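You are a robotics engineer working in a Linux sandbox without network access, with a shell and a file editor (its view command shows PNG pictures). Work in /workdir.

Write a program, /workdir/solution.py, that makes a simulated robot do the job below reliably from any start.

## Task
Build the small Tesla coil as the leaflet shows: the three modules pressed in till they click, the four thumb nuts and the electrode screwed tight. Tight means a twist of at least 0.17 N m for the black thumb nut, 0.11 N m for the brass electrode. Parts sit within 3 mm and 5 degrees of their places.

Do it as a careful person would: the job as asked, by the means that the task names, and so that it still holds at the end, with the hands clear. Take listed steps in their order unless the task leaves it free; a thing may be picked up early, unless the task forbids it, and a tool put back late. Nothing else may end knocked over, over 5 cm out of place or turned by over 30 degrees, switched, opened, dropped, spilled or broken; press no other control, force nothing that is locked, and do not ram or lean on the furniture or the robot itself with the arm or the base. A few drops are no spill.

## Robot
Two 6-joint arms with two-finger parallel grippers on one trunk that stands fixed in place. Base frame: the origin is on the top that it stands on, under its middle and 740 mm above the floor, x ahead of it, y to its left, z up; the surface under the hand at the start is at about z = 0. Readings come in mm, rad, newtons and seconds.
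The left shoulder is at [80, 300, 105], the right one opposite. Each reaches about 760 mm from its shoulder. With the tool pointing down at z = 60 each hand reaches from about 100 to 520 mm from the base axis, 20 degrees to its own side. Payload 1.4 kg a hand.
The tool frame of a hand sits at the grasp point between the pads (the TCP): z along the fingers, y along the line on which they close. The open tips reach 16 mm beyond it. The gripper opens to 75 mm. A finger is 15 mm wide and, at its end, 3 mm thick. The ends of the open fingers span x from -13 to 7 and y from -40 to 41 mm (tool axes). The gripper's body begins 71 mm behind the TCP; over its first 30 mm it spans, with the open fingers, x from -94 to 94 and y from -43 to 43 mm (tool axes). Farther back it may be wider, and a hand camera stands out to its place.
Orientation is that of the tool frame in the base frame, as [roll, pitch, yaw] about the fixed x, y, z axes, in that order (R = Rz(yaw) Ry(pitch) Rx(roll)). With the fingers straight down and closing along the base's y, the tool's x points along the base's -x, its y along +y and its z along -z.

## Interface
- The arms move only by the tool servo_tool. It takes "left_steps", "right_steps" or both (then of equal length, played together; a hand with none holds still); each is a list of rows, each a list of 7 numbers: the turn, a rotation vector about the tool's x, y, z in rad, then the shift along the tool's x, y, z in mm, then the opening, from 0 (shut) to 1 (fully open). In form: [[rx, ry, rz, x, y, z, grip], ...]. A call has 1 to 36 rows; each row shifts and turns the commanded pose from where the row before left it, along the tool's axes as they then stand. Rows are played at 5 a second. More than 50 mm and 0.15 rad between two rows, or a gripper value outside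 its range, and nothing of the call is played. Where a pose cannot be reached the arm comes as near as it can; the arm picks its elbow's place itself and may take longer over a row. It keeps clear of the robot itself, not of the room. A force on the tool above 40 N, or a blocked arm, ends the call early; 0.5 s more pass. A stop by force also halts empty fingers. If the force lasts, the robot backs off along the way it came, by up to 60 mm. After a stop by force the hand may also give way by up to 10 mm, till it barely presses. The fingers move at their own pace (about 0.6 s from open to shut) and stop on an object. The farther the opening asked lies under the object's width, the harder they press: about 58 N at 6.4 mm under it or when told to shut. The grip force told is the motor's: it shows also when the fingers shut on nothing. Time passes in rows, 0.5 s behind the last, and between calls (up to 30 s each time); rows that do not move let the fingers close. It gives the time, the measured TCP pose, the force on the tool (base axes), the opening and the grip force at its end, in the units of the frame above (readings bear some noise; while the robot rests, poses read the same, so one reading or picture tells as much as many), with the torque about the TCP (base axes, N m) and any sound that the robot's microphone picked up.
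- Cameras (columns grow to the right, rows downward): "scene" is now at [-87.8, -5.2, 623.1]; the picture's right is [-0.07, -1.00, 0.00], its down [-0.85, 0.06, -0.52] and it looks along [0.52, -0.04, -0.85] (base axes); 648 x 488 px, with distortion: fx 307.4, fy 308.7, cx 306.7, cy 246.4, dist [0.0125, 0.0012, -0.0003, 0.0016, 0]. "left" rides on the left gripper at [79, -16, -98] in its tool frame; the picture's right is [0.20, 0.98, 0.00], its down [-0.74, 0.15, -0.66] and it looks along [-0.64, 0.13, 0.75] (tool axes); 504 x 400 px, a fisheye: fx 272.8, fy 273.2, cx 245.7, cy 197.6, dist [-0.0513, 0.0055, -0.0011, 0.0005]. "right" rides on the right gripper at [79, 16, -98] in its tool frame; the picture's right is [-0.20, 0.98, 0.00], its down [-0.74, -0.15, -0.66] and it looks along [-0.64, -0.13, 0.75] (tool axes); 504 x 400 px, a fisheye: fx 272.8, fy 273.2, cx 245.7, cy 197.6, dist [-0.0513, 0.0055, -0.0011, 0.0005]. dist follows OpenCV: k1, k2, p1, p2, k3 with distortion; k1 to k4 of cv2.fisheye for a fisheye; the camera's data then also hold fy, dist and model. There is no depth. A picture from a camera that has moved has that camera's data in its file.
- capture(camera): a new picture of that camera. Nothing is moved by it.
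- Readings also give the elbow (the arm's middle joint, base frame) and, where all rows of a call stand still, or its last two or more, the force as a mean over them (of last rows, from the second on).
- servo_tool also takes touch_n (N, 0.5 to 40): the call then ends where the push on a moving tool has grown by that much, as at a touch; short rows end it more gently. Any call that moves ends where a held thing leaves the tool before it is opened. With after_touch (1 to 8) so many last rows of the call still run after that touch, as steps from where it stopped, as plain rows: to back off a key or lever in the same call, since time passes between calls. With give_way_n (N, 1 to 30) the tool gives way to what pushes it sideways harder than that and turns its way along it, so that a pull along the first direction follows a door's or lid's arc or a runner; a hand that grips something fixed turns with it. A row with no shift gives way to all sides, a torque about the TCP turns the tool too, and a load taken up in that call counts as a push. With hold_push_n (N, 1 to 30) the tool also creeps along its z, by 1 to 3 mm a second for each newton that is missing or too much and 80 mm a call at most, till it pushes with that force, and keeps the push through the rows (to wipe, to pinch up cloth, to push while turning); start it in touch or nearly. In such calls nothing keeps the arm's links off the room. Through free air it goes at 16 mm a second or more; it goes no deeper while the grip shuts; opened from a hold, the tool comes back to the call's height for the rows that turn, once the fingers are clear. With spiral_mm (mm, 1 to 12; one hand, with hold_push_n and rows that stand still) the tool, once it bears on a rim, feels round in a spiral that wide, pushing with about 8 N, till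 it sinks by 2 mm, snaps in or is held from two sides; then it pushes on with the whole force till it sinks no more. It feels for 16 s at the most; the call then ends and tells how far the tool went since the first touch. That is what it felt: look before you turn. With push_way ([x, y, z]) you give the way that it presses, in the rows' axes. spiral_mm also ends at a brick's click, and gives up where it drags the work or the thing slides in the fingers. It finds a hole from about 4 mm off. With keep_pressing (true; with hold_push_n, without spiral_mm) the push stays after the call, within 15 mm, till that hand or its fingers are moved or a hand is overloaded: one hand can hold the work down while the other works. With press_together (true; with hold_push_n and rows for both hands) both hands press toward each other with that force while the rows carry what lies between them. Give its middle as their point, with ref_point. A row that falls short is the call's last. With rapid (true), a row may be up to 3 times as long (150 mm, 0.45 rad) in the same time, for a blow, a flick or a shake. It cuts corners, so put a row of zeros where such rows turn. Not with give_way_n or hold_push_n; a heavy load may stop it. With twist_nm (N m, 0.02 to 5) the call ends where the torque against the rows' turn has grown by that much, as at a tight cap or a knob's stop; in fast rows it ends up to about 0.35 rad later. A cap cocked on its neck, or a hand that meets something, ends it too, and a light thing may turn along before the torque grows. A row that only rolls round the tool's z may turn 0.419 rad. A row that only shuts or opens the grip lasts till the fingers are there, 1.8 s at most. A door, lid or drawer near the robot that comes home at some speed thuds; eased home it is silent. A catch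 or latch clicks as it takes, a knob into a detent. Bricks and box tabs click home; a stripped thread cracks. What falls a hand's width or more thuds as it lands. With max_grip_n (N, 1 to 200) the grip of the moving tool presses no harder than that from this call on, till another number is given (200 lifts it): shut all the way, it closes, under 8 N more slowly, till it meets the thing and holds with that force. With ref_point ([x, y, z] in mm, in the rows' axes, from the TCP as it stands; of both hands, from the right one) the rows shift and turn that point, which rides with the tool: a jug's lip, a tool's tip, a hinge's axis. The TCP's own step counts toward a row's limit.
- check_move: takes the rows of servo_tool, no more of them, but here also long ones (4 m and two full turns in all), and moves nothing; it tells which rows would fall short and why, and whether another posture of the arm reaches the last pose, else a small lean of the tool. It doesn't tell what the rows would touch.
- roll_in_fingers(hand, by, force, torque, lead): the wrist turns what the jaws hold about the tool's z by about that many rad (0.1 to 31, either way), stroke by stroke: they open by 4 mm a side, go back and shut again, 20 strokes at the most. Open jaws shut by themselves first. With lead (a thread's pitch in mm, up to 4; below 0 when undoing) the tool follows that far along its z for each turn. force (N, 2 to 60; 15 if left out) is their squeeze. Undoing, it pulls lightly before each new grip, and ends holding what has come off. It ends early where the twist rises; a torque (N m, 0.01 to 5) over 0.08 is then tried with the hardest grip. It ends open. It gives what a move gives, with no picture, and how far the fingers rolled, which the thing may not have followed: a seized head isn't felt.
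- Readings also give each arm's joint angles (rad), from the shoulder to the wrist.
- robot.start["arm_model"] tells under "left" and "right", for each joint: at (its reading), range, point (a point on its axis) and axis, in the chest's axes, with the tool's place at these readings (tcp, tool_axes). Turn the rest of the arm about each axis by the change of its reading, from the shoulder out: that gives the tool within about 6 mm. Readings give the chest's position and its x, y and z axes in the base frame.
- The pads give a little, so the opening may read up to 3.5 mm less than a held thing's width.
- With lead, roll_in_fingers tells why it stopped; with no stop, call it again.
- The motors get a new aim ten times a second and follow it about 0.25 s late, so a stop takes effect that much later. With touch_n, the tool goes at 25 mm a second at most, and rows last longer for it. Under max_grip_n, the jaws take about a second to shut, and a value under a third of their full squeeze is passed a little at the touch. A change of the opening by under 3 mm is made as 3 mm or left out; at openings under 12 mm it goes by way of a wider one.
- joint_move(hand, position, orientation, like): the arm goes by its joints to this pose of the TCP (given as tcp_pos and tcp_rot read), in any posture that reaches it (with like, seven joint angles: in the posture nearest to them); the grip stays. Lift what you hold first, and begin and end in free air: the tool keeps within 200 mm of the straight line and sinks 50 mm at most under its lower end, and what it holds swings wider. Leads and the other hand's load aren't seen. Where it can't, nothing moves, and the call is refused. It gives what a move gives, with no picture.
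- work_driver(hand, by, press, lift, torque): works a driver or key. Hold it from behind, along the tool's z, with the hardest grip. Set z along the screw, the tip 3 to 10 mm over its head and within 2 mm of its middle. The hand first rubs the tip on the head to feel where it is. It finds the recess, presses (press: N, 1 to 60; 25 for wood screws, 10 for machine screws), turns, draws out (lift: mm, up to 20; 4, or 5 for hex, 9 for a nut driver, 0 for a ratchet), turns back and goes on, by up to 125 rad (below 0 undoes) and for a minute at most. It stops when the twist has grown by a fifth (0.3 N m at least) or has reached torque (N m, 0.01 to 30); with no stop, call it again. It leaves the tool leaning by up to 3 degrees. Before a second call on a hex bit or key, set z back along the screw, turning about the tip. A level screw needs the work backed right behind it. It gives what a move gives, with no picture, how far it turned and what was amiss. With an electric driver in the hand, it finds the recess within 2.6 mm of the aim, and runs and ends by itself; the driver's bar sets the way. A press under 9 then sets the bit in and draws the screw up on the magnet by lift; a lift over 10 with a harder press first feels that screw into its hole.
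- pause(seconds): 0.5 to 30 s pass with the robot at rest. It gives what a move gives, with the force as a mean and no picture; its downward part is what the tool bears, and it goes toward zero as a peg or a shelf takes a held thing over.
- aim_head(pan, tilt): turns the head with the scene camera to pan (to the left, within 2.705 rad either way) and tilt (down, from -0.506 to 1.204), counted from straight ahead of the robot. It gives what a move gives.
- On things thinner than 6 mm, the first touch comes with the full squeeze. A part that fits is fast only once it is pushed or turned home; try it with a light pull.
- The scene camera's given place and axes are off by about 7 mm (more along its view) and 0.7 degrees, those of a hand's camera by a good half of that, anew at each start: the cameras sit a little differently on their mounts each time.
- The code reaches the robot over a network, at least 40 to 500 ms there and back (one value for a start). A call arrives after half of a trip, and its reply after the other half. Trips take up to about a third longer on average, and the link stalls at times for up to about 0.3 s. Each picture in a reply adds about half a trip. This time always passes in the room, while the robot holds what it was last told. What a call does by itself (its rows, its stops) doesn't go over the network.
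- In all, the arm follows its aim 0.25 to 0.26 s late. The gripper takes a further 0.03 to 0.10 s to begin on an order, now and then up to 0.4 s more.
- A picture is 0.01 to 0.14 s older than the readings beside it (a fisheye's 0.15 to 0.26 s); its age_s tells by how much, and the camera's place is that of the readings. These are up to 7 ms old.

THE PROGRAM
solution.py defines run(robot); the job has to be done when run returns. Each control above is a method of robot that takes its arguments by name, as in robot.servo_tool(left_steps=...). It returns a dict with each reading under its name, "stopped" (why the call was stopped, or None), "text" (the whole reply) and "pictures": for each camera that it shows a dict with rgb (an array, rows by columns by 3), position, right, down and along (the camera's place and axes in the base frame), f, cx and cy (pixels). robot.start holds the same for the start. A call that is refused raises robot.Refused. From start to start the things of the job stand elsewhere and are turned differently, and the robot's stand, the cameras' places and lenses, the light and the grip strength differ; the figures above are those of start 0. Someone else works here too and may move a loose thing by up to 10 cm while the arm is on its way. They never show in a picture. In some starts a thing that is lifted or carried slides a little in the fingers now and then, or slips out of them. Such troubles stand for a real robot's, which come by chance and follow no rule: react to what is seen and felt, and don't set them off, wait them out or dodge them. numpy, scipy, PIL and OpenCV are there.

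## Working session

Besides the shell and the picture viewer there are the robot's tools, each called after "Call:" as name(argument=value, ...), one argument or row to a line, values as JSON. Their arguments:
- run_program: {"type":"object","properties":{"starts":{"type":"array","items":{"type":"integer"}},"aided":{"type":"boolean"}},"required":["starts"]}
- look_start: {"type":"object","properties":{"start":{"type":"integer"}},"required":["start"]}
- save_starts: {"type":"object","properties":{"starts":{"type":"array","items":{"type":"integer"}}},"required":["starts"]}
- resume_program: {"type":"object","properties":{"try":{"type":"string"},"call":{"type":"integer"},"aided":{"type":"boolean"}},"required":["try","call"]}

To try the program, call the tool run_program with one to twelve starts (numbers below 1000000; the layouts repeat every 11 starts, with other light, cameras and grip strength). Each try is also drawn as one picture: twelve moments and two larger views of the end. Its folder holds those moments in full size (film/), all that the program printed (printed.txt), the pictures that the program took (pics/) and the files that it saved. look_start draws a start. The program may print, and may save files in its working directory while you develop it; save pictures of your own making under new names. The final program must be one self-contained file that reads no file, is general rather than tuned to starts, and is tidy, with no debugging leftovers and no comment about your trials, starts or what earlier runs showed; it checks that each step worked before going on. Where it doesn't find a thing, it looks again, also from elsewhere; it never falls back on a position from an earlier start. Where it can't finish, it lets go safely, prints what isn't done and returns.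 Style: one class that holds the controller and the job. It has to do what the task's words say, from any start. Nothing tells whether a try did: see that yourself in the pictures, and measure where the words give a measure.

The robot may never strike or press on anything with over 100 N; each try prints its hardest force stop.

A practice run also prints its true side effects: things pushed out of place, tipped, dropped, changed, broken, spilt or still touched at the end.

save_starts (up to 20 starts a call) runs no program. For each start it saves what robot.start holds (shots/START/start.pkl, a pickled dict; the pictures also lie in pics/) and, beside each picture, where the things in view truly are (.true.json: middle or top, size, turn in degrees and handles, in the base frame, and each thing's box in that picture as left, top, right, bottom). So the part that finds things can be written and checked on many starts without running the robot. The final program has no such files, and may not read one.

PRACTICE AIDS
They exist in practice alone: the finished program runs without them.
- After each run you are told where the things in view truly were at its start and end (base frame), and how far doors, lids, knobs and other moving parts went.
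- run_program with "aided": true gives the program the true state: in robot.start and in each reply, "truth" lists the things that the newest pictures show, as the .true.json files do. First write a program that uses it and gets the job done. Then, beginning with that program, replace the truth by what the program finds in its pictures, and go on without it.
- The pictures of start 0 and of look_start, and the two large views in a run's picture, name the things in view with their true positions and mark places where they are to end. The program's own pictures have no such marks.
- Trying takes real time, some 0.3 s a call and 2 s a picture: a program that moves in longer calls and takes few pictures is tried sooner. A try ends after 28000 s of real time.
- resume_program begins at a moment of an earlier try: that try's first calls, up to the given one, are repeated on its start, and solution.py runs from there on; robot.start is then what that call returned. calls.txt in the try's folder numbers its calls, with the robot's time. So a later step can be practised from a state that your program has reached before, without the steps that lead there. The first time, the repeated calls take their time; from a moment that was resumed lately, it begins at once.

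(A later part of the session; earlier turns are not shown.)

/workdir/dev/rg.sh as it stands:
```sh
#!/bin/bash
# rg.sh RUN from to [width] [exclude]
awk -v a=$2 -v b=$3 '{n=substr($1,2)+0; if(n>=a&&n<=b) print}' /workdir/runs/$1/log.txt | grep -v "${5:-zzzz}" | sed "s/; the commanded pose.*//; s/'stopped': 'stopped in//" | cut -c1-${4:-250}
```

```bash
cd /workdir; ls runs | tail -4; bash dev/rg.sh 034_start26 49 156 210
```

```text
032_start26
032_start29
033_start26
034_start26
#51 t120 servo r 25  d [-18.2 128.2 -315.1][-57.8 59.9 76.0] miss [0.5 1.9 2.5] F [-0 -1 1] M [0.01 -0.04 -0.01] w 75.0 g 0.0 
#52 t120 LOOK right : rig m0.82 f0.00 n130 s0.3 [0.0 0.0 -0.0][0.0 -0.0 0.0] | bas m0.54 f0.85 n787 s2.0 [0.5 0.7 0.3][-0.1 0.5 -0.3] | sec m0.72 f0.93 n143 s3.2 [-0.8 1.1 -0.5][0.0 -0.0 0.1] | rac m0.55 f0.91 
#53 t126 servo r 22  d [0.7 -0.2 -3.2][-2.6 0.4 -119.1] miss [-0.6 -0.5 -1.8] F [-0 1 0] M [0.00 0.02 0.05] w 75.0 g 0.0 
#54 t126 LOOK right : rig m0.70 f0.00 n132 s0.3 [0.0 -0.0 -0.0][0.0 -0.0 0.0] | bas m0.57 f0.88 n885 s1.9 [1.3 -0.7 -0.4][0.1 0.1 -0.4] | dec m0.75 f0.93 n200 s1.6 [-0.1 -0.7 0.5][-0.1 0.0 0.0] | sec m0.60 f0.9
#54 t126 RECOGNISE driver [266 -172 27] 0.17 [255 -165 36] [-0.04 0.84 0.54]
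#54 t126 RECOG driver [266 -172 27] lost 19s TRUE []
#54 t126 LOOK right : 
#54 t126 SEARCH missing ['driver'] found []
#55 t148 servo l 9  d [-54.0 -146.6 -8.5][0.1 0.5 -40.1] miss [-2.9 -1.3 -2.5] F [0 1 -3] M [0.00 0.01 -0.02] w 14.1 g 0.0 
#56 t153 servo r 20  d [-29.2 17.9 314.0][8.6 -80.1 58.3] miss [1.1 2.2 -4.2] F [1 0 -0] M [0.00 0.04 0.02] w 75.0 g 0.0 
#57 t153 LOOK scene : 
#57 t153 SEARCH missing ['driver'] found []
#58 t157 servo l 14  d [23.4 193.9 3.6][-0.1 -0.6 52.2] miss [0.0 1.9 1.0] F [-0 -2 2] M [-0.01 -0.03 0.05] w 14.1 g 0.1 
#59 t161 servo r 14  d [16.4 -190.7 9.4][0.2 -1.8 -52.2] miss [-1.7 -3.2 5.7] F [-0 1 0] M [-0.04 -0.02 -0.02] w 75.0 g 0.0 
#60 t161 LOOK scene : 
#60 t161 SEARCH missing ['driver'] found []
#61 t163 servo r 5  d [31.0 50.9 -9.2][-0.4 1.6 13.0] miss [-0.9 2.7 -3.0] F [-0 2 3] M [-0.03 0.11 -0.01] w 75.0 g 0.1 
#62 t170 servo l 29  d [-44.9 -245.3 -277.0][29.1 76.2 -54.2] miss [-1.7 -4.0 0.2] F [-1 -0 0] M [-0.05 -0.01 -0.03] w 14.1 g 0.0 
#63 t170 LOOK left : lef m0.76 f0.00 n127 s0.3 [0.0 -0.0 0.0][-0.0 0.0 -0.0] | rac m0.77 f0.94 n84 s0.9 [0.4 -1.0 -0.3][-0.1 -0.0 0.1] | bas m0.54 f0.79 n250 s0.4 [0.2 0.1 0.1][-0.1 -0.0 0.0] | ins1 m0.70 f0.95
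#64 t176 servo l 23  d [71.8 196.7 275.9][-35.4 -71.3 44.7] miss [-3.4 0.3 -0.6] F [1 -1 -2] M [0.00 0.02 0.05] w 14.1 g 0.1 
#65 t181 servo r 20  d [-21.3 103.5 -308.7][-19.6 73.9 24.9] miss [4.7 1.8 3.4] F [-1 -1 1] M [0.03 -0.06 0.04] w 75.0 g 0.1 
#66 t181 LOOK right : rig m0.68 f0.00 n128 s0.2 [-0.0 -0.0 0.0][0.0 -0.0 0.0] | bas m0.52 f0.83 n675 s1.1 [-0.4 0.5 -0.5][-0.1 0.1 0.1] | dec m0.75 f0.97 n146 s0.5 [-0.0 -0.2 -0.0][0.0 -0.0 -0.0] | sec m0.73 f0
#67 t187 servo r 22  d [-6.1 -5.1 -7.3][1.4 0.7 89.9] miss [-0.2 -0.7 -2.1] F [0 -0 1] M [-0.01 0.03 0.00] w 75.0 g 0.1 
#68 t187 LOOK right : rig m0.82 f0.00 n132 s0.2 [0.0 0.0 0.0][0.0 0.0 0.0] | bas m0.49 f0.85 n866 s1.1 [0.2 1.4 0.5][0.1 -0.0 0.1] | dec m0.63 f0.96 n112 s0.7 [-0.1 0.1 0.2][-0.0 0.0 0.0] | sec m0.73 f0.92 n99 
#68 t187 RECOGNISE driver [259 -195 27] 0.20 [255 -165 36] [-0.04 0.87 0.50]
#68 t187 RECOG driver [259 -195 27] ('[255 -165 36]', 'z', '[0.85 0.19 0.50]') 18s TRUE []
#68 t187 LOOK right : 
#68 t187 SEARCH missing [] found [('driver', '[242 -168 29]')]
#69 t187 LOOK scene : dri!NO m0.15 f0.41 n21 s0.3 [-0.5 0.6 -0.1]
#69 t187 PLAN driver None 0.2s
#69 t187 PLAN driver None 0.2s
#69 t187 PLAN driver ('right', '1.4', 'lean', 54, 'w', 30, '[30 12 97 79 -0 21]', '[-28 18 109 57 -36 85]') 0.4s
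#70 t214 servo r 15  d [4.0 33.3 2.6][-10.9 -0.1 -106.9] miss [0.2 -0.7 0.0] F [-4 -2 -2] M [0.00 -0.09 0.07] w 51.9 g 0.2 
#71 t214 LOOK right driver : rig m0.65 f0.01 n135 s0.5 [-0.0 -0.0 0.0][0.0 -0.0 0.0] | dri m0.37 f0.93 n45 s0.4 [-1.2 -0.6 -0.0][0.1 -0.2 -1.0] | dri~W m0.41 f0.91 n44 s0.3 [-3.5 -0.8 0.0][0.1 -0.1 -1.5] | bas 
#72 t217 servo r 1 {'touch_n': 15} d [-2.2 0.0 -12.2][-0.4 0.1 -2.2] miss [-0.3 0.1 1.7] F [-2 -1 1] M [-0.01 0.06 0.02] w 51.9 g 0.1 
#73 t217 LOOK right driver : rig m0.65 f0.02 n117 s0.4 [-0.0 -0.0 0.0][0.0 -0.0 0.0] | dri m0.54 f0.94 n36 s0.4 [-0.2 0.2 0.1][-0.2 0.6 -0.4] | dri~W m0.56 f0.94 n40 s0.6 [-0.5 0.3 0.3][0.7 1.1 0.2] | bas m0.57
#74 t220 servo r 3 {'touch_n': 15} d [1.1 -1.1 -35.3][0.3 -0.2 -0.4] miss [0.7 -1.0 -1.3] F [-0 0 1] M [-0.05 0.03 -0.01] w 51.9 g 0.0 
#75 t220 LOOK right driver : rig m0.59 f0.00 n95 s0.3 [-0.0 -0.0 -0.0][0.0 -0.0 0.0] | dri m0.53 f0.94 n39 s1.3 [0.7 0.5 0.8][0.1 -0.2 0.1] | dri~W m0.49 f0.94 n45 s0.4 [0.9 0.5 0.5][0.3 -0.1 0.2] | bas m0.57 f
#76 t222 servo r 1 {'touch_n': 15} d [0.8 1.2 0.8][-0.0 0.3 -0.1] miss [0.8 -0.3 -1.3] F [-3 -2 0] M [-0.04 -0.04 -0.01] w 51.9 g 0.1 
#77 t223 servo r 1 {'max_grip_n': 200} d [-0.6 1.0 -0.1][0.2 0.3 0.1] miss [-0.6 1.0 -0.1] F [1 0 -0] M [-0.02 0.03 0.01] w 29.1 g 54.3 
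#78 t224 servo r 3  d [0.6 0.9 45.7][0.0 -0.1 0.2] miss [0.5 0.7 -0.3] F [-2 -1 -2] M [0.02 -0.02 0.01] w 29.1 g 54.2 
#79 t235 servo r 34  d [113.1 -148.2 -53.5][27.5 20.9 -119.8] miss [-3.5 -0.5 1.7] F [1 -1 1] M [-0.08 0.04 0.05] w 28.8 g 54.0 
#80 t235 LOOK right driver : dri m0.67 f0.70 n61 s2.2 [0.8 2.2 1.1][0.7 -0.2 0.2] | dec m0.53 f0.78 n94 s1.0 [0.1 -0.4 -0.4][-0.1 -0.1 -0.3] | bas m0.38 f0.81 n608 s2.6 [-0.8 0.1 -3.1][-0.7 0.2 -0.1] | sec m0.6
#81 t237 servo r 4  d [4.5 -1.5 -10.5][-0.6 -0.0 -1.3] miss [2.4 0.6 0.8] F [-0 -1 1] M [0.02 0.02 0.00] w 28.8 g 53.9 
#82 t238 servo r 4  d [-2.3 -1.6 -1.2][-0.3 0.2 0.3] miss [0.1 -1.0 -0.5] F [-1 1 2] M [0.06 0.08 -0.07] w 28.8 g 54.1 
#83 t240 servo r 8 {'hold_push_n': 3} d [0.0 0.8 -13.4][0.4 -0.3 -0.1] miss [0.0 0.8 -13.4] F [2 -1 9] M [-0.85 0.66 0.17] w 28.8 g 54.4 
#83 t240 LOWER driver [0.2 -1.0 14.6] -> [0.4 -0.1 1.5] tilt [-0.7 0.3 0.0] True
#84 t242 servo r 4  d [0.3 0.5 43.4][-0.4 -0.1 0.1] miss [-0.1 0.4 -2.7] F [0 -0 -3] M [0.03 -0.07 -0.01] w 43.8 g 0.1 
#85 t242 LOOK right driver : rig m0.61 f0.00 n162 s0.3 [-0.0 -0.0 -0.0][0.0 0.0 -0.0] | dri m0.45 f0.82 n80 s0.6 [0.1 1.3 0.2][0.0 -0.0 0.5] | dri~W m0.44 f0.82 n80 s0.3 [0.1 1.3 0.2][0.0 -0.0 0.8] | dec!NO m0.
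#86 t242 LOOK scene : 
#86 t242 PLAN driver ('right', '1.8', 'lean', 45, 'w', 30, '[-31 23 109 57 -44 80]', '[-4 -13 135 15 -9 -7]') 0.7s
#87 t246 servo r 2  d [0.8 -1.1 3.4][7.6 -2.9 0.7] miss [-0.2 -1.1 -0.5] F [-1 1 1] M [-0.06 0.05 -0.01] w 51.9 g 0.1 
#88 t246 LOOK right driver : rig m0.66 f0.01 n159 s0.6 [-0.0 -0.0 -0.1][0.0 0.0 -0.0] | dri m0.40 f0.77 n80 s0.3 [-0.1 0.5 -0.1][0.0 -0.0 0.7] | dri~W m0.35 f0.78 n80 s0.1 [-0.7 0.7 0.0][-0.0 -0.0 -0.5] | dec!N
#89 t248 servo r 1 {'touch_n': 15} d [-0.4 2.2 -14.0][1.4 -0.2 0.3] miss [-0.8 0.8 -0.4] F [0 0 1] M [0.01 0.08 -0.03] w 51.9 g 0.1 
#90 t248 LOOK right driver : rig m0.64 f0.01 n158 s0.5 [0.0 -0.0 -0.1][0.0 0.0 -0.0] | dri m0.39 f0.74 n88 s0.4 [-0.3 -0.1 0.0][-0.0 -0.0 -0.4] | dri~W m0.40 f0.74 n67 s0.1 [-0.3 -0.1 0.0][-0.0 0.0 -0.4] | dec!
#91 t250 servo r 3 {'touch_n': 15} d [2.2 0.6 -13.9][1.2 0.2 -0.6] miss [2.0 1.5 18.0] F [-2 1 1] M [0.08 0.01 -0.03] w 51.9 g 0.0 { row 3 (right hand): the force on the tool changed by as much as was asked
#91 t250 Setback: the right hand met something.
#92 t252 servo r 3  d [0.0 -0.1 23.2][-0.8 -0.5 0.3] miss [-0.2 -0.2 -1.9] F [2 -2 -0] M [0.03 -0.07 -0.02] w 51.9 g 0.0 
#93 t252 LOOK scene : 
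#93 t252 PLAN driver None 0.4s
#93 t252 PLAN driver None 0.3s
#93 t252 PLAN driver ('right', '1.3', 'lean', 72, 'w', 30, '[-3 13 101 62 -18 -69]', '[-3 18 93 64 -18 -68]') 0.3s
#94 t263 servo r 35  d [-3.1 6.9 4.6][32.0 90.3 -152.4] miss [-1.5 0.2 -0.5] F [-4 -0 -2] M [0.04 0.01 -0.01] w 51.9 g 0.1 
#95 t263 LOOK right driver : rig m0.76 f0.04 n142 s0.5 [0.0 0.0 0.0][-0.0 0.0 -0.0] | dri m0.79 f0.92 n116 s0.8 [-0.3 1.8 -0.4][-0.0 -0.1 0.8] | dec!NO m0.10 f0.54 n81 s3.2 [-3.9 -0.3 1.1][-0.0 0.3 0.0] | tor m
#96 t265 servo r 1 {'touch_n': 15} d [-1.0 1.1 -11.8][-0.9 -0.4 0.8] miss [-1.6 -0.5 1.2] F [1 0 1] M [0.03 0.05 -0.03] w 51.9 g 0.0 
#97 t265 LOOK right driver : rig m0.78 f0.04 n141 s0.6 [0.0 0.0 0.0][-0.0 -0.0 0.0] | dri m0.73 f0.85 n116 s0.5 [-0.2 0.3 -0.1][-0.0 -0.1 -0.1] | dec!NO m0.01 f0.60 n86 s0.0 [0.0 0.0 -0.0][0.0 0.0 0.0] | tor m0
#98 t268 servo r 3 {'touch_n': 15} d [2.8 0.5 -33.5][0.1 -0.0 0.1] miss [1.6 0.0 -0.2] F [-0 -0 2] M [0.03 0.06 0.01] w 51.9 g 0.2 
#99 t268 LOOK right driver : rig m0.71 f0.04 n143 s0.4 [0.0 0.0 0.0][0.0 0.0 0.0] | dri m0.42 f0.75 n91 s0.5 [0.3 0.2 -0.1][0.0 0.0 0.0] | dri~W m0.42 f0.75 n91 s0.4 [0.5 0.4 -0.3][0.0 0.0 -0.2] | dec!NO m0.01 
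#100 t270 servo r 1 {'touch_n': 15} d [-0.1 0.0 -0.1][0.0 0.0 0.0] miss [1.0 -0.3 -0.1] F [-0 0 1] M [0.02 0.07 0.02] w 51.9 g 0.1 
#101 t272 servo r 1 {'max_grip_n': 200} d [0.3 0.4 -0.3][-0.1 0.1 0.0] miss [0.3 0.4 -0.3] F [-0 -0 1] M [-0.01 0.00 -0.01] w 29.1 g 53.9 
#102 t273 servo r 3  d [0.6 1.6 44.7][0.0 0.1 0.3] miss [0.4 1.4 -1.3] F [0 0 -2] M [0.00 -0.06 0.04] w 29.1 g 54.3 
#103 t274 servo r 2  d [23.9 -3.3 -23.1][0.1 0.2 -1.5] miss [-3.2 -0.2 -0.1] F [-2 0 -1] M [0.02 0.03 0.03] w 29.1 g 53.6 
#104 t274 LOOK right driver : dri m0.58 f0.58 n69 s0.8 [0.3 0.5 0.6][-0.4 0.1 -0.1] | dri~W m0.60 f0.59 n67 s0.7 [0.3 0.5 -0.7][-3.9 1.5 -0.2] | dec!NO m0.02 f0.02 n82 s0.1 [0.0 0.1 0.0][0.0 0.0 -0.0] | tor m0.
#105 t276 servo r 4  d [4.2 -4.2 -5.6][0.1 -0.5 -0.7] miss [1.0 -2.6 1.7] F [-0 0 1] M [-0.01 0.08 -0.03] w 29.1 g 55.0 
#106 t278 servo r 4  d [-1.1 3.3 -1.8][0.0 0.2 0.9] miss [-0.1 0.7 -0.1] F [0 0 0] M [0.02 0.04 -0.03] w 29.1 g 54.5 
#107 t280 servo r 8 {'hold_push_n': 3} d [-0.2 0.7 -9.6][-0.1 0.0 0.1] miss [-0.2 0.7 -9.6] F [0 -0 2] M [0.03 0.06 0.05] w 29.1 g 54.1 
#108 t282 servo r 5 {'hold_push_n': 3} d [-0.1 0.0 -4.8][0.1 -0.2 -0.0] miss [-0.1 0.0 -4.8] F [-0 -0 2] M [0.01 0.03 0.00] w 29.1 g 54.0 
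#108 t282 LOWER driver [-0.2 0.7 14.8] -> [-0.4 1.5 0.5] tilt [-0.0 0.3 0.2] True
#109 t283 servo r 4  d [0.3 -0.6 44.9][-0.1 0.1 -0.1] miss [0.0 -0.8 -1.1] F [-2 0 -1] M [0.01 -0.01 -0.01] w 44.1 g 0.0 
#110 t283 LOOK right driver : rig m0.60 f0.00 n144 s0.5 [0.0 0.0 0.0][-0.0 0.0 0.0] | dri m0.79 f0.92 n116 s0.4 [0.1 -0.6 -0.1][-0.0 -0.1 0.4] | dec!NO m0.01 f0.53 n59 s0.0 [0.0 0.0 -0.0][0.0 -0.0 -0.0] | tor m
#111 t283 LOOK scene : 
#111 t283 PLAN driver ('right', '2.8', 'lean', 45, 'w', 30, '[-17 17 101 59 -45 -82]', '[-43 27 102 72 -42 64]') 0.5s
#112 t288 servo r 6  d [-2.4 -7.8 2.8][25.1 -10.3 -0.5] miss [0.1 0.1 1.3] F [0 -0 2] M [-0.06 0.04 -0.01] w 52.2 g 0.1 
#113 t288 LOOK right driver : rig m0.58 f0.00 n141 s0.3 [0.0 0.0 0.0][0.0 0.0 0.0] | dri m0.71 f0.86 n91 s0.5 [0.3 0.6 -0.3][0.0 -0.0 -0.5] | dec m0.38 f0.38 n38 s4.2 [-3.4 -0.8 2.0][-0.0 0.4 0.1] | tor m0.57 f
#114 t290 servo r 1 {'touch_n': 15} d [-0.6 -0.6 -14.9][0.1 0.2 -0.0] miss [0.1 0.6 -0.6] F [-2 1 0] M [0.00 0.00 -0.03] w 52.2 g 0.1 
#115 t290 LOOK right driver : rig m0.56 f0.00 n141 s0.4 [0.0 0.0 0.0][0.0 -0.0 0.0] | dri m0.66 f0.83 n91 s1.0 [-0.3 0.7 -0.3][0.0 0.0 0.2] | dec m0.43 f0.43 n64 s1.8 [-0.6 0.2 0.7][-0.0 0.1 -0.0] | tor m0.47 f
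#116 t292 servo r 3 {'touch_n': 15} d [0.5 0.5 -30.7][-0.2 -0.1 0.1] miss [0.8 0.5 1.0] F [0 0 2] M [0.03 0.01 0.00] w 52.2 g 0.0 
#117 t292 LOOK right driver : rig m0.57 f0.00 n142 s0.4 [0.0 0.0 0.0][0.0 0.0 0.0] | dri m0.55 f0.62 n66 s0.8 [-0.2 0.4 -0.3][-0.0 0.0 -0.1] | dri~W m0.54 f0.62 n98 s1.4 [0.1 2.2 -0.8][0.0 0.0 0.8] | dec m0.38 
#118 t295 servo r 1 {'max_grip_n': 200} d [-0.2 0.1 -0.5][0.2 0.4 0.0] miss [-0.2 0.1 -0.5] F [2 -1 3] M [0.06 0.04 0.04] w 29.1 g 53.8 
#119 t296 servo r 3  d [1.1 0.3 44.7][-0.0 -0.1 -0.1] miss [0.8 0.2 -1.3] F [1 0 -3] M [0.04 -0.09 0.01] w 29.1 g 54.1 
#120 t304 servo r 36  d [-56.5 -57.4 -11.4][45.4 119.4 -126.8] miss [-0.7 0.6 1.6] F [-0 1 1] M [0.01 0.00 0.06] w 29.1 g 54.0 
#121 t304 LOOK right driver : dri m0.64 f0.57 n66 s0.4 [0.0 0.0 -0.5][0.1 -0.2 0.1] | dec m0.49 f0.60 n209 s5.9 [-5.0 6.3 1.7][0.2 0.3 -0.5] | tor!NO m0.18 f0.90 n95 s0.7 [0.3 -0.0 0.8][-0.0 -0.1 0.0] | bas!NO 
#122 t306 servo r 4  d [-5.0 4.8 -7.8][0.3 0.9 -0.8] miss [-0.3 0.2 -0.2] F [-1 1 1] M [0.04 -0.01 0.03] w 29.1 g 54.1 
#123 t308 servo r 8 {'hold_push_n': 3} d [-0.1 0.4 -8.9][0.5 0.3 -0.1] miss [-0.1 0.4 -8.9] F [-1 2 0] M [0.09 -0.06 -0.02] w 29.1 g 54.1 
#124 t310 servo r 5 {'hold_push_n': 3} d [0.2 -0.1 0.0][0.1 -0.0 -0.2] miss [0.2 -0.1 0.0] F [-2 2 0] M [0.04 -0.02 0.01] w 29.1 g 54.3 
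#124 t310 LOWER driver [-0.5 0.3 14.8] -> [-0.5 1.0 6.0] tilt [-0.5 -0.5 -0.5] False
#125 t311 servo r 1  d [1.0 -1.6 7.1][-0.9 -0.3 0.3] miss [0.5 -0.8 -2.0] F [1 0 -2] M [-0.01 -0.03 -0.03] w 29.1 g 54.0 
#126 t311 LOOK right driver : dri m0.66 f0.61 n41 s0.6 [0.2 0.5 -1.4][0.4 -0.2 0.0] | dec m0.52 f0.59 n206 s2.3 [-1.2 1.0 -0.6][0.0 0.1 -0.2] | tor!NO m0.13 f0.89 n100 s0.8 [0.2 0.1 0.7][-0.0 -0.1 0.0] | bas!NO
#127 t314 servo r 8 {'hold_push_n': 3} d [-0.6 0.4 -7.8][0.0 -0.1 -0.1] miss [-0.6 0.4 -7.8] F [-2 2 -0] M [0.03 -0.03 -0.04] w 29.1 g 53.6 
#128 t315 servo r 5 {'hold_push_n': 3} d [0.0 0.2 -0.2][0.0 0.0 0.0] miss [0.0 0.2 -0.2] F [0 -2 1] M [-0.38 0.20 0.08] w 29.1 g 53.5 
#128 t315 LOWER driver [1.8 -0.8 12.5] -> [1.2 -0.2 4.5] tilt [-0.3 0.3 -0.1] False
#129 t316 servo r 1  d [-1.3 0.4 9.1][-0.1 0.6 0.2] miss [-0.4 0.2 -1.5] F [-1 1 -2] M [-0.01 -0.05 0.00] w 29.1 g 53.8 
#130 t316 LOOK right driver : dri m0.56 f0.61 n53 s0.2 [-0.1 -0.2 -0.3][-0.6 0.3 0.0] | dri~W m0.68 f0.62 n42 s0.8 [0.9 2.3 -2.3][4.0 -1.6 0.0] | dec m0.52 f0.59 n206 s1.6 [-0.5 0.7 -0.2][0.0 0.0 -0.1] | tor!NO
#131 t319 servo r 5  d [-0.1 -0.5 6.3][-4.0 1.1 0.7] miss [-0.1 -0.7 2.3] F [0 -1 2] M [0.04 -0.05 0.01] w 29.1 g 53.9 
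#132 t321 servo r 9 {'hold_push_n': 3} d [0.2 2.0 -19.5][0.9 -0.2 -0.7] miss [0.2 2.0 -19.5] F [0 -4 3] M [-0.03 -0.03 0.03] w 29.1 g 54.0 
#132 t321 LOWER driver [-0.3 -0.4 17.2] -> [0.1 2.4 -2.1] tilt [-1.1 0.1 -0.1] True
#133 t323 servo r 4  d [2.0 0.0 40.2][-1.1 -0.1 0.6] miss [1.5 0.2 -5.9] F [-1 0 -1] M [0.01 -0.06 -0.03] w 44.1 g 0.1 
#134 t323 LOOK right driver : rig m0.60 f0.04 n159 s0.5 [-0.0 -0.0 -0.0][0.0 0.0 -0.0] | dri m0.42 f0.71 n68 s0.9 [-1.5 -1.4 0.2][-0.0 -0.0 0.3] | dri~W m0.41 f0.70 n68 s0.3 [-1.7 -1.4 0.2][-0.0 -0.0 0.2] | dec
#135 t323 LOOK scene : 
#135 t323 PLAN driver ('right', '1.0', 'lean', 0, 'w', 20, '[-15 18 93 71 -1 9]', '[43 0 109 73 -1 -53]') 0.4s
#136 t329 servo r 18  d [-2.7 1.5 -7.6][-38.6 -17.5 86.5] miss [-3.9 0.3 0.8] F [-2 1 -2] M [0.02 0.00 -0.04] w 41.1 g 0.0 
#137 t329 LOOK right driver : rig m0.74 f0.00 n149 s0.4 [0.0 -0.0 0.0][0.0 0.0 0.0] | dri m0.80 f0.83 n121 s1.6 [-3.6 3.5 -0.4][0.1 -0.0 0.2] | dec m0.55 f0.95 n185 s4.0 [-3.0 2.7 -0.4][0.2 0.2 -0.5] | bas!NO m
#138 t331 servo r 2 {'touch_n': 15} d [3.3 3.9 -15.2][-0.1 -0.5 1.0] miss [0.6 -1.3 0.2] F [-4 1 -1] M [-0.02 0.02 -0.04] w 41.1 g 0.1 
#139 t331 LOOK right driver : rig m0.74 f0.00 n149 s0.4 [0.0 -0.0 0.0][0.0 -0.0 0.0] | dri m0.78 f0.84 n104 s1.1 [-0.4 1.0 -0.0][-0.1 0.0 -0.2] | dec m0.55 f0.95 n190 s2.1 [-0.4 0.6 -0.4][0.1 0.0 0.0] | bas!NO 
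#140 t333 servo r 2 {'touch_n': 15} d [-0.6 0.9 -18.6][0.3 -0.2 0.0] miss [0.3 -1.3 1.6] F [-1 -1 2] M [-0.03 0.02 0.04] w 41.1 g 0.1 
#141 t333 LOOK right driver : rig m0.66 f0.00 n147 s0.4 [0.0 -0.0 -0.0][0.0 -0.0 0.0] | dri m0.73 f0.84 n98 s0.4 [0.2 0.1 0.1][-0.0 0.0 0.0] | dec m0.54 f0.96 n204 s1.2 [-0.2 0.4 -0.2][0.0 -0.0 0.0] | bas!NO m0
#142 t335 servo r 1 {'touch_n': 15} d [-0.2 1.1 -2.3][0.0 0.1 0.1] miss [-0.3 -0.3 -0.9] F [-0 -1 0] M [0.00 0.01 0.02] w 41.1 g 0.0 
#143 t336 servo r 1 {'max_grip_n': 200} d [-0.7 0.2 -0.2][0.2 0.0 -0.2] miss [-0.7 0.2 -0.2] F [0 -0 2] M [-0.02 0.05 0.01] w 19.2 g 54.4 
#144 t337 servo r 2  d [2.2 1.2 30.0][0.0 0.0 0.0] miss [1.9 1.2 -4.0] F [-1 -0 -2] M [-0.01 -0.01 0.03] w 19.2 g 54.0 
#145 t344 servo r 26  d [-96.8 184.0 24.3][2.5 -0.7 118.5] miss [-0.9 0.8 4.5] F [0 -0 1] M [-0.04 0.04 0.00] w 19.2 g 54.1 
#146 t344 LOOK right base driver : bas m0.57 f0.86 n785 s1.8 [-0.5 1.9 -0.2][0.2 0.3 0.2] | bas~W m0.57 f0.86 n784 s1.3 [-0.5 1.9 -0.2][0.2 0.3 0.2] | dri m0.39 f0.54 n38 s1.1 [0.7 -0.3 0.1][0.1 0.1 0.1] | dri~
#147 t348 servo r 4  d [-0.9 2.1 -17.4][0.1 -0.3 0.9] miss [-0.2 -0.5 0.6] F [0 -1 2] M [0.01 0.07 0.03] w 18.9 g 54.1 
#148 t348 LOOK right base driver : bas m0.57 f0.82 n852 s1.3 [0.3 -0.2 0.5][0.0 0.0 -0.0] | bas~W m0.57 f0.83 n852 s1.1 [0.3 -0.2 0.5][0.0 0.0 0.0] | dri m0.34 f0.53 n39 s0.2 [0.0 -0.1 -0.0][0.0 -0.0 0.0] | dri
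#149 t350 servo r 4  d [0.3 -0.4 -4.7][-0.1 -0.0 -0.1] miss [-0.1 -0.7 0.4] F [-1 -0 1] M [0.03 0.05 0.00] w 18.9 g 54.1 
#150 t350 LOOK right base driver : bas m0.57 f0.81 n837 s1.5 [0.3 -0.2 0.2][-0.0 -0.0 -0.1] | bas~W m0.57 f0.81 n835 s0.7 [0.3 -0.2 0.2][-0.0 0.0 -0.2] | dri m0.31 f0.53 n39 s0.3 [0.0 -0.1 0.0][0.1 0.0 0.0] | d
#151 t354 servo r 8 {'hold_push_n': 3} d [0.5 1.0 -7.3][0.2 -0.1 0.1] miss [0.5 1.0 -7.3] F [2 2 3] M [-0.02 0.03 -0.04] w 18.9 g 54.4 
#152 t356 servo r 5 {'hold_push_n': 3} d [0.2 0.0 -0.5][-0.0 0.0 -0.1] miss [0.2 0.0 -0.5] F [1 3 4] M [-0.02 0.02 0.00] w 18.9 g 53.8 
#153 t360 servo r 3 {'hold_push_n': 28, 'spiral_mm': 3} d [-0.8 0.3 -7.6][-0.6 -0.8 0.4] miss [-0.8 0.3 -7.6] F [0 2 10] M [0.04 0.12 0.06] w 18.9 g 53.6 { row 3 (right hand): it sank and bears again, or is hel
#153 t360 LOWER driver [0.6 -0.4 13.2] -> [-0.7 0.1 -2.1] tilt [0.8 -0.4 0.4] True
#154 t361 servo r 3  d [-1.1 -0.6 30.6][-0.5 0.5 0.2] miss [-1.2 -0.8 -3.4] F [1 -1 -2] M [-0.01 -0.07 0.02] w 33.9 g 0.1 
#155 t361 LOOK right driver : rig m0.59 f0.59 n147 s0.1 [0.0 -0.0 0.0][0.0 0.0 0.0] | dri m0.63 f0.74 n40 s2.0 [-1.4 0.2 0.7][-0.0 -0.1 0.1] | bas m0.58 f0.84 n782 s1.4 [-0.0 0.3 0.5][0.0 0.1 0.1] | sec m0.72 f
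#155 t361 ===== fill 0 driver [-0.0 -0.2 -0.1] real 7.4min 
#156 t368 servo r 27  d [36.3 -131.8 344.0][64.7 -58.5 -81.3] miss [0.2 -2.2 -1.5] F [0 -2 3] M [-0.05 0.06 0.05] w 33.9 g 0.1 
#156 t368 The coil is built.
```

```bash
cd /workdir; cat solution.py; ls; ls dev dev/src; wc -l dev/src/*.py dev/coil.py
```

```text
import sys; sys.path.insert(0,'/workdir/dev')
from dropper import *
def run(robot):
    b=begin(robot,('032_start26',49));b.__class__=Dropper;b.setup([],range(1,17),0);b.things['driver'].lost=True;b.robot.__dict__.update(minutes=16)
    b.raise_hands=lambda:None
    b.__dict__.pop('raise_hands');Dropper.raise_hands=lambda s:None
    b.go()
dev
pics
runs
shots
solution.py
start0
v
dev:
__pycache__
ba.py
build.py
cal0.py
cams3.pkl
cams3b.pkl
coil.py
dev.py
dropper.py
drops.py
ed.py
ex.py
fing.py
geo.py
kin.py
kinfit.py
lay0.pkl
lay1.pkl
lay10.pkl
lay11.pkl
lay2.pkl
lay3.pkl
lay4.pkl
lay5.pkl
lay6.pkl
lay7.pkl
lay8.pkl
lay9.pkl
layouts.py
lg.sh
mock.py
mont.py
multi.py
par.sh
probe.pkl
recm.sh
relook.py
rg.sh
show.py
src
src_old1
src_old2
src_old3
src_old4
src_old5
src_old6
tarm.py
tbr.py
tbr2.py
tcrop.py
tdet.py
tdrift.py
tfit.py
tj.py
tmatch.py
tnut.py
tphant.py
tplan.py
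tre.py
trec.py
trec2.py
trest.py
tright.py
tscrew.py
tsearch.py
tsec.py
tsec2.py
tsec3.py
tself.py
tslide.py
tstuck.py
tstuck2.py
ttime.py
ttor.py
ttrace.py
tway.py
tway2.py
tway3.py
twhy.py
vis.py
why.py
wides.py

dev/src:
a_vis.py
b_parts.py
c_filter.py
d_motion.py
e_job.py
f_screw.py
   613 dev/src/a_vis.py
   296 dev/src/b_parts.py
   364 dev/src/c_filter.py
   147 dev/src/d_motion.py
   453 dev/src/e_job.py
   182 dev/src/f_screw.py
  2055 dev/coil.py
  4110 total
```

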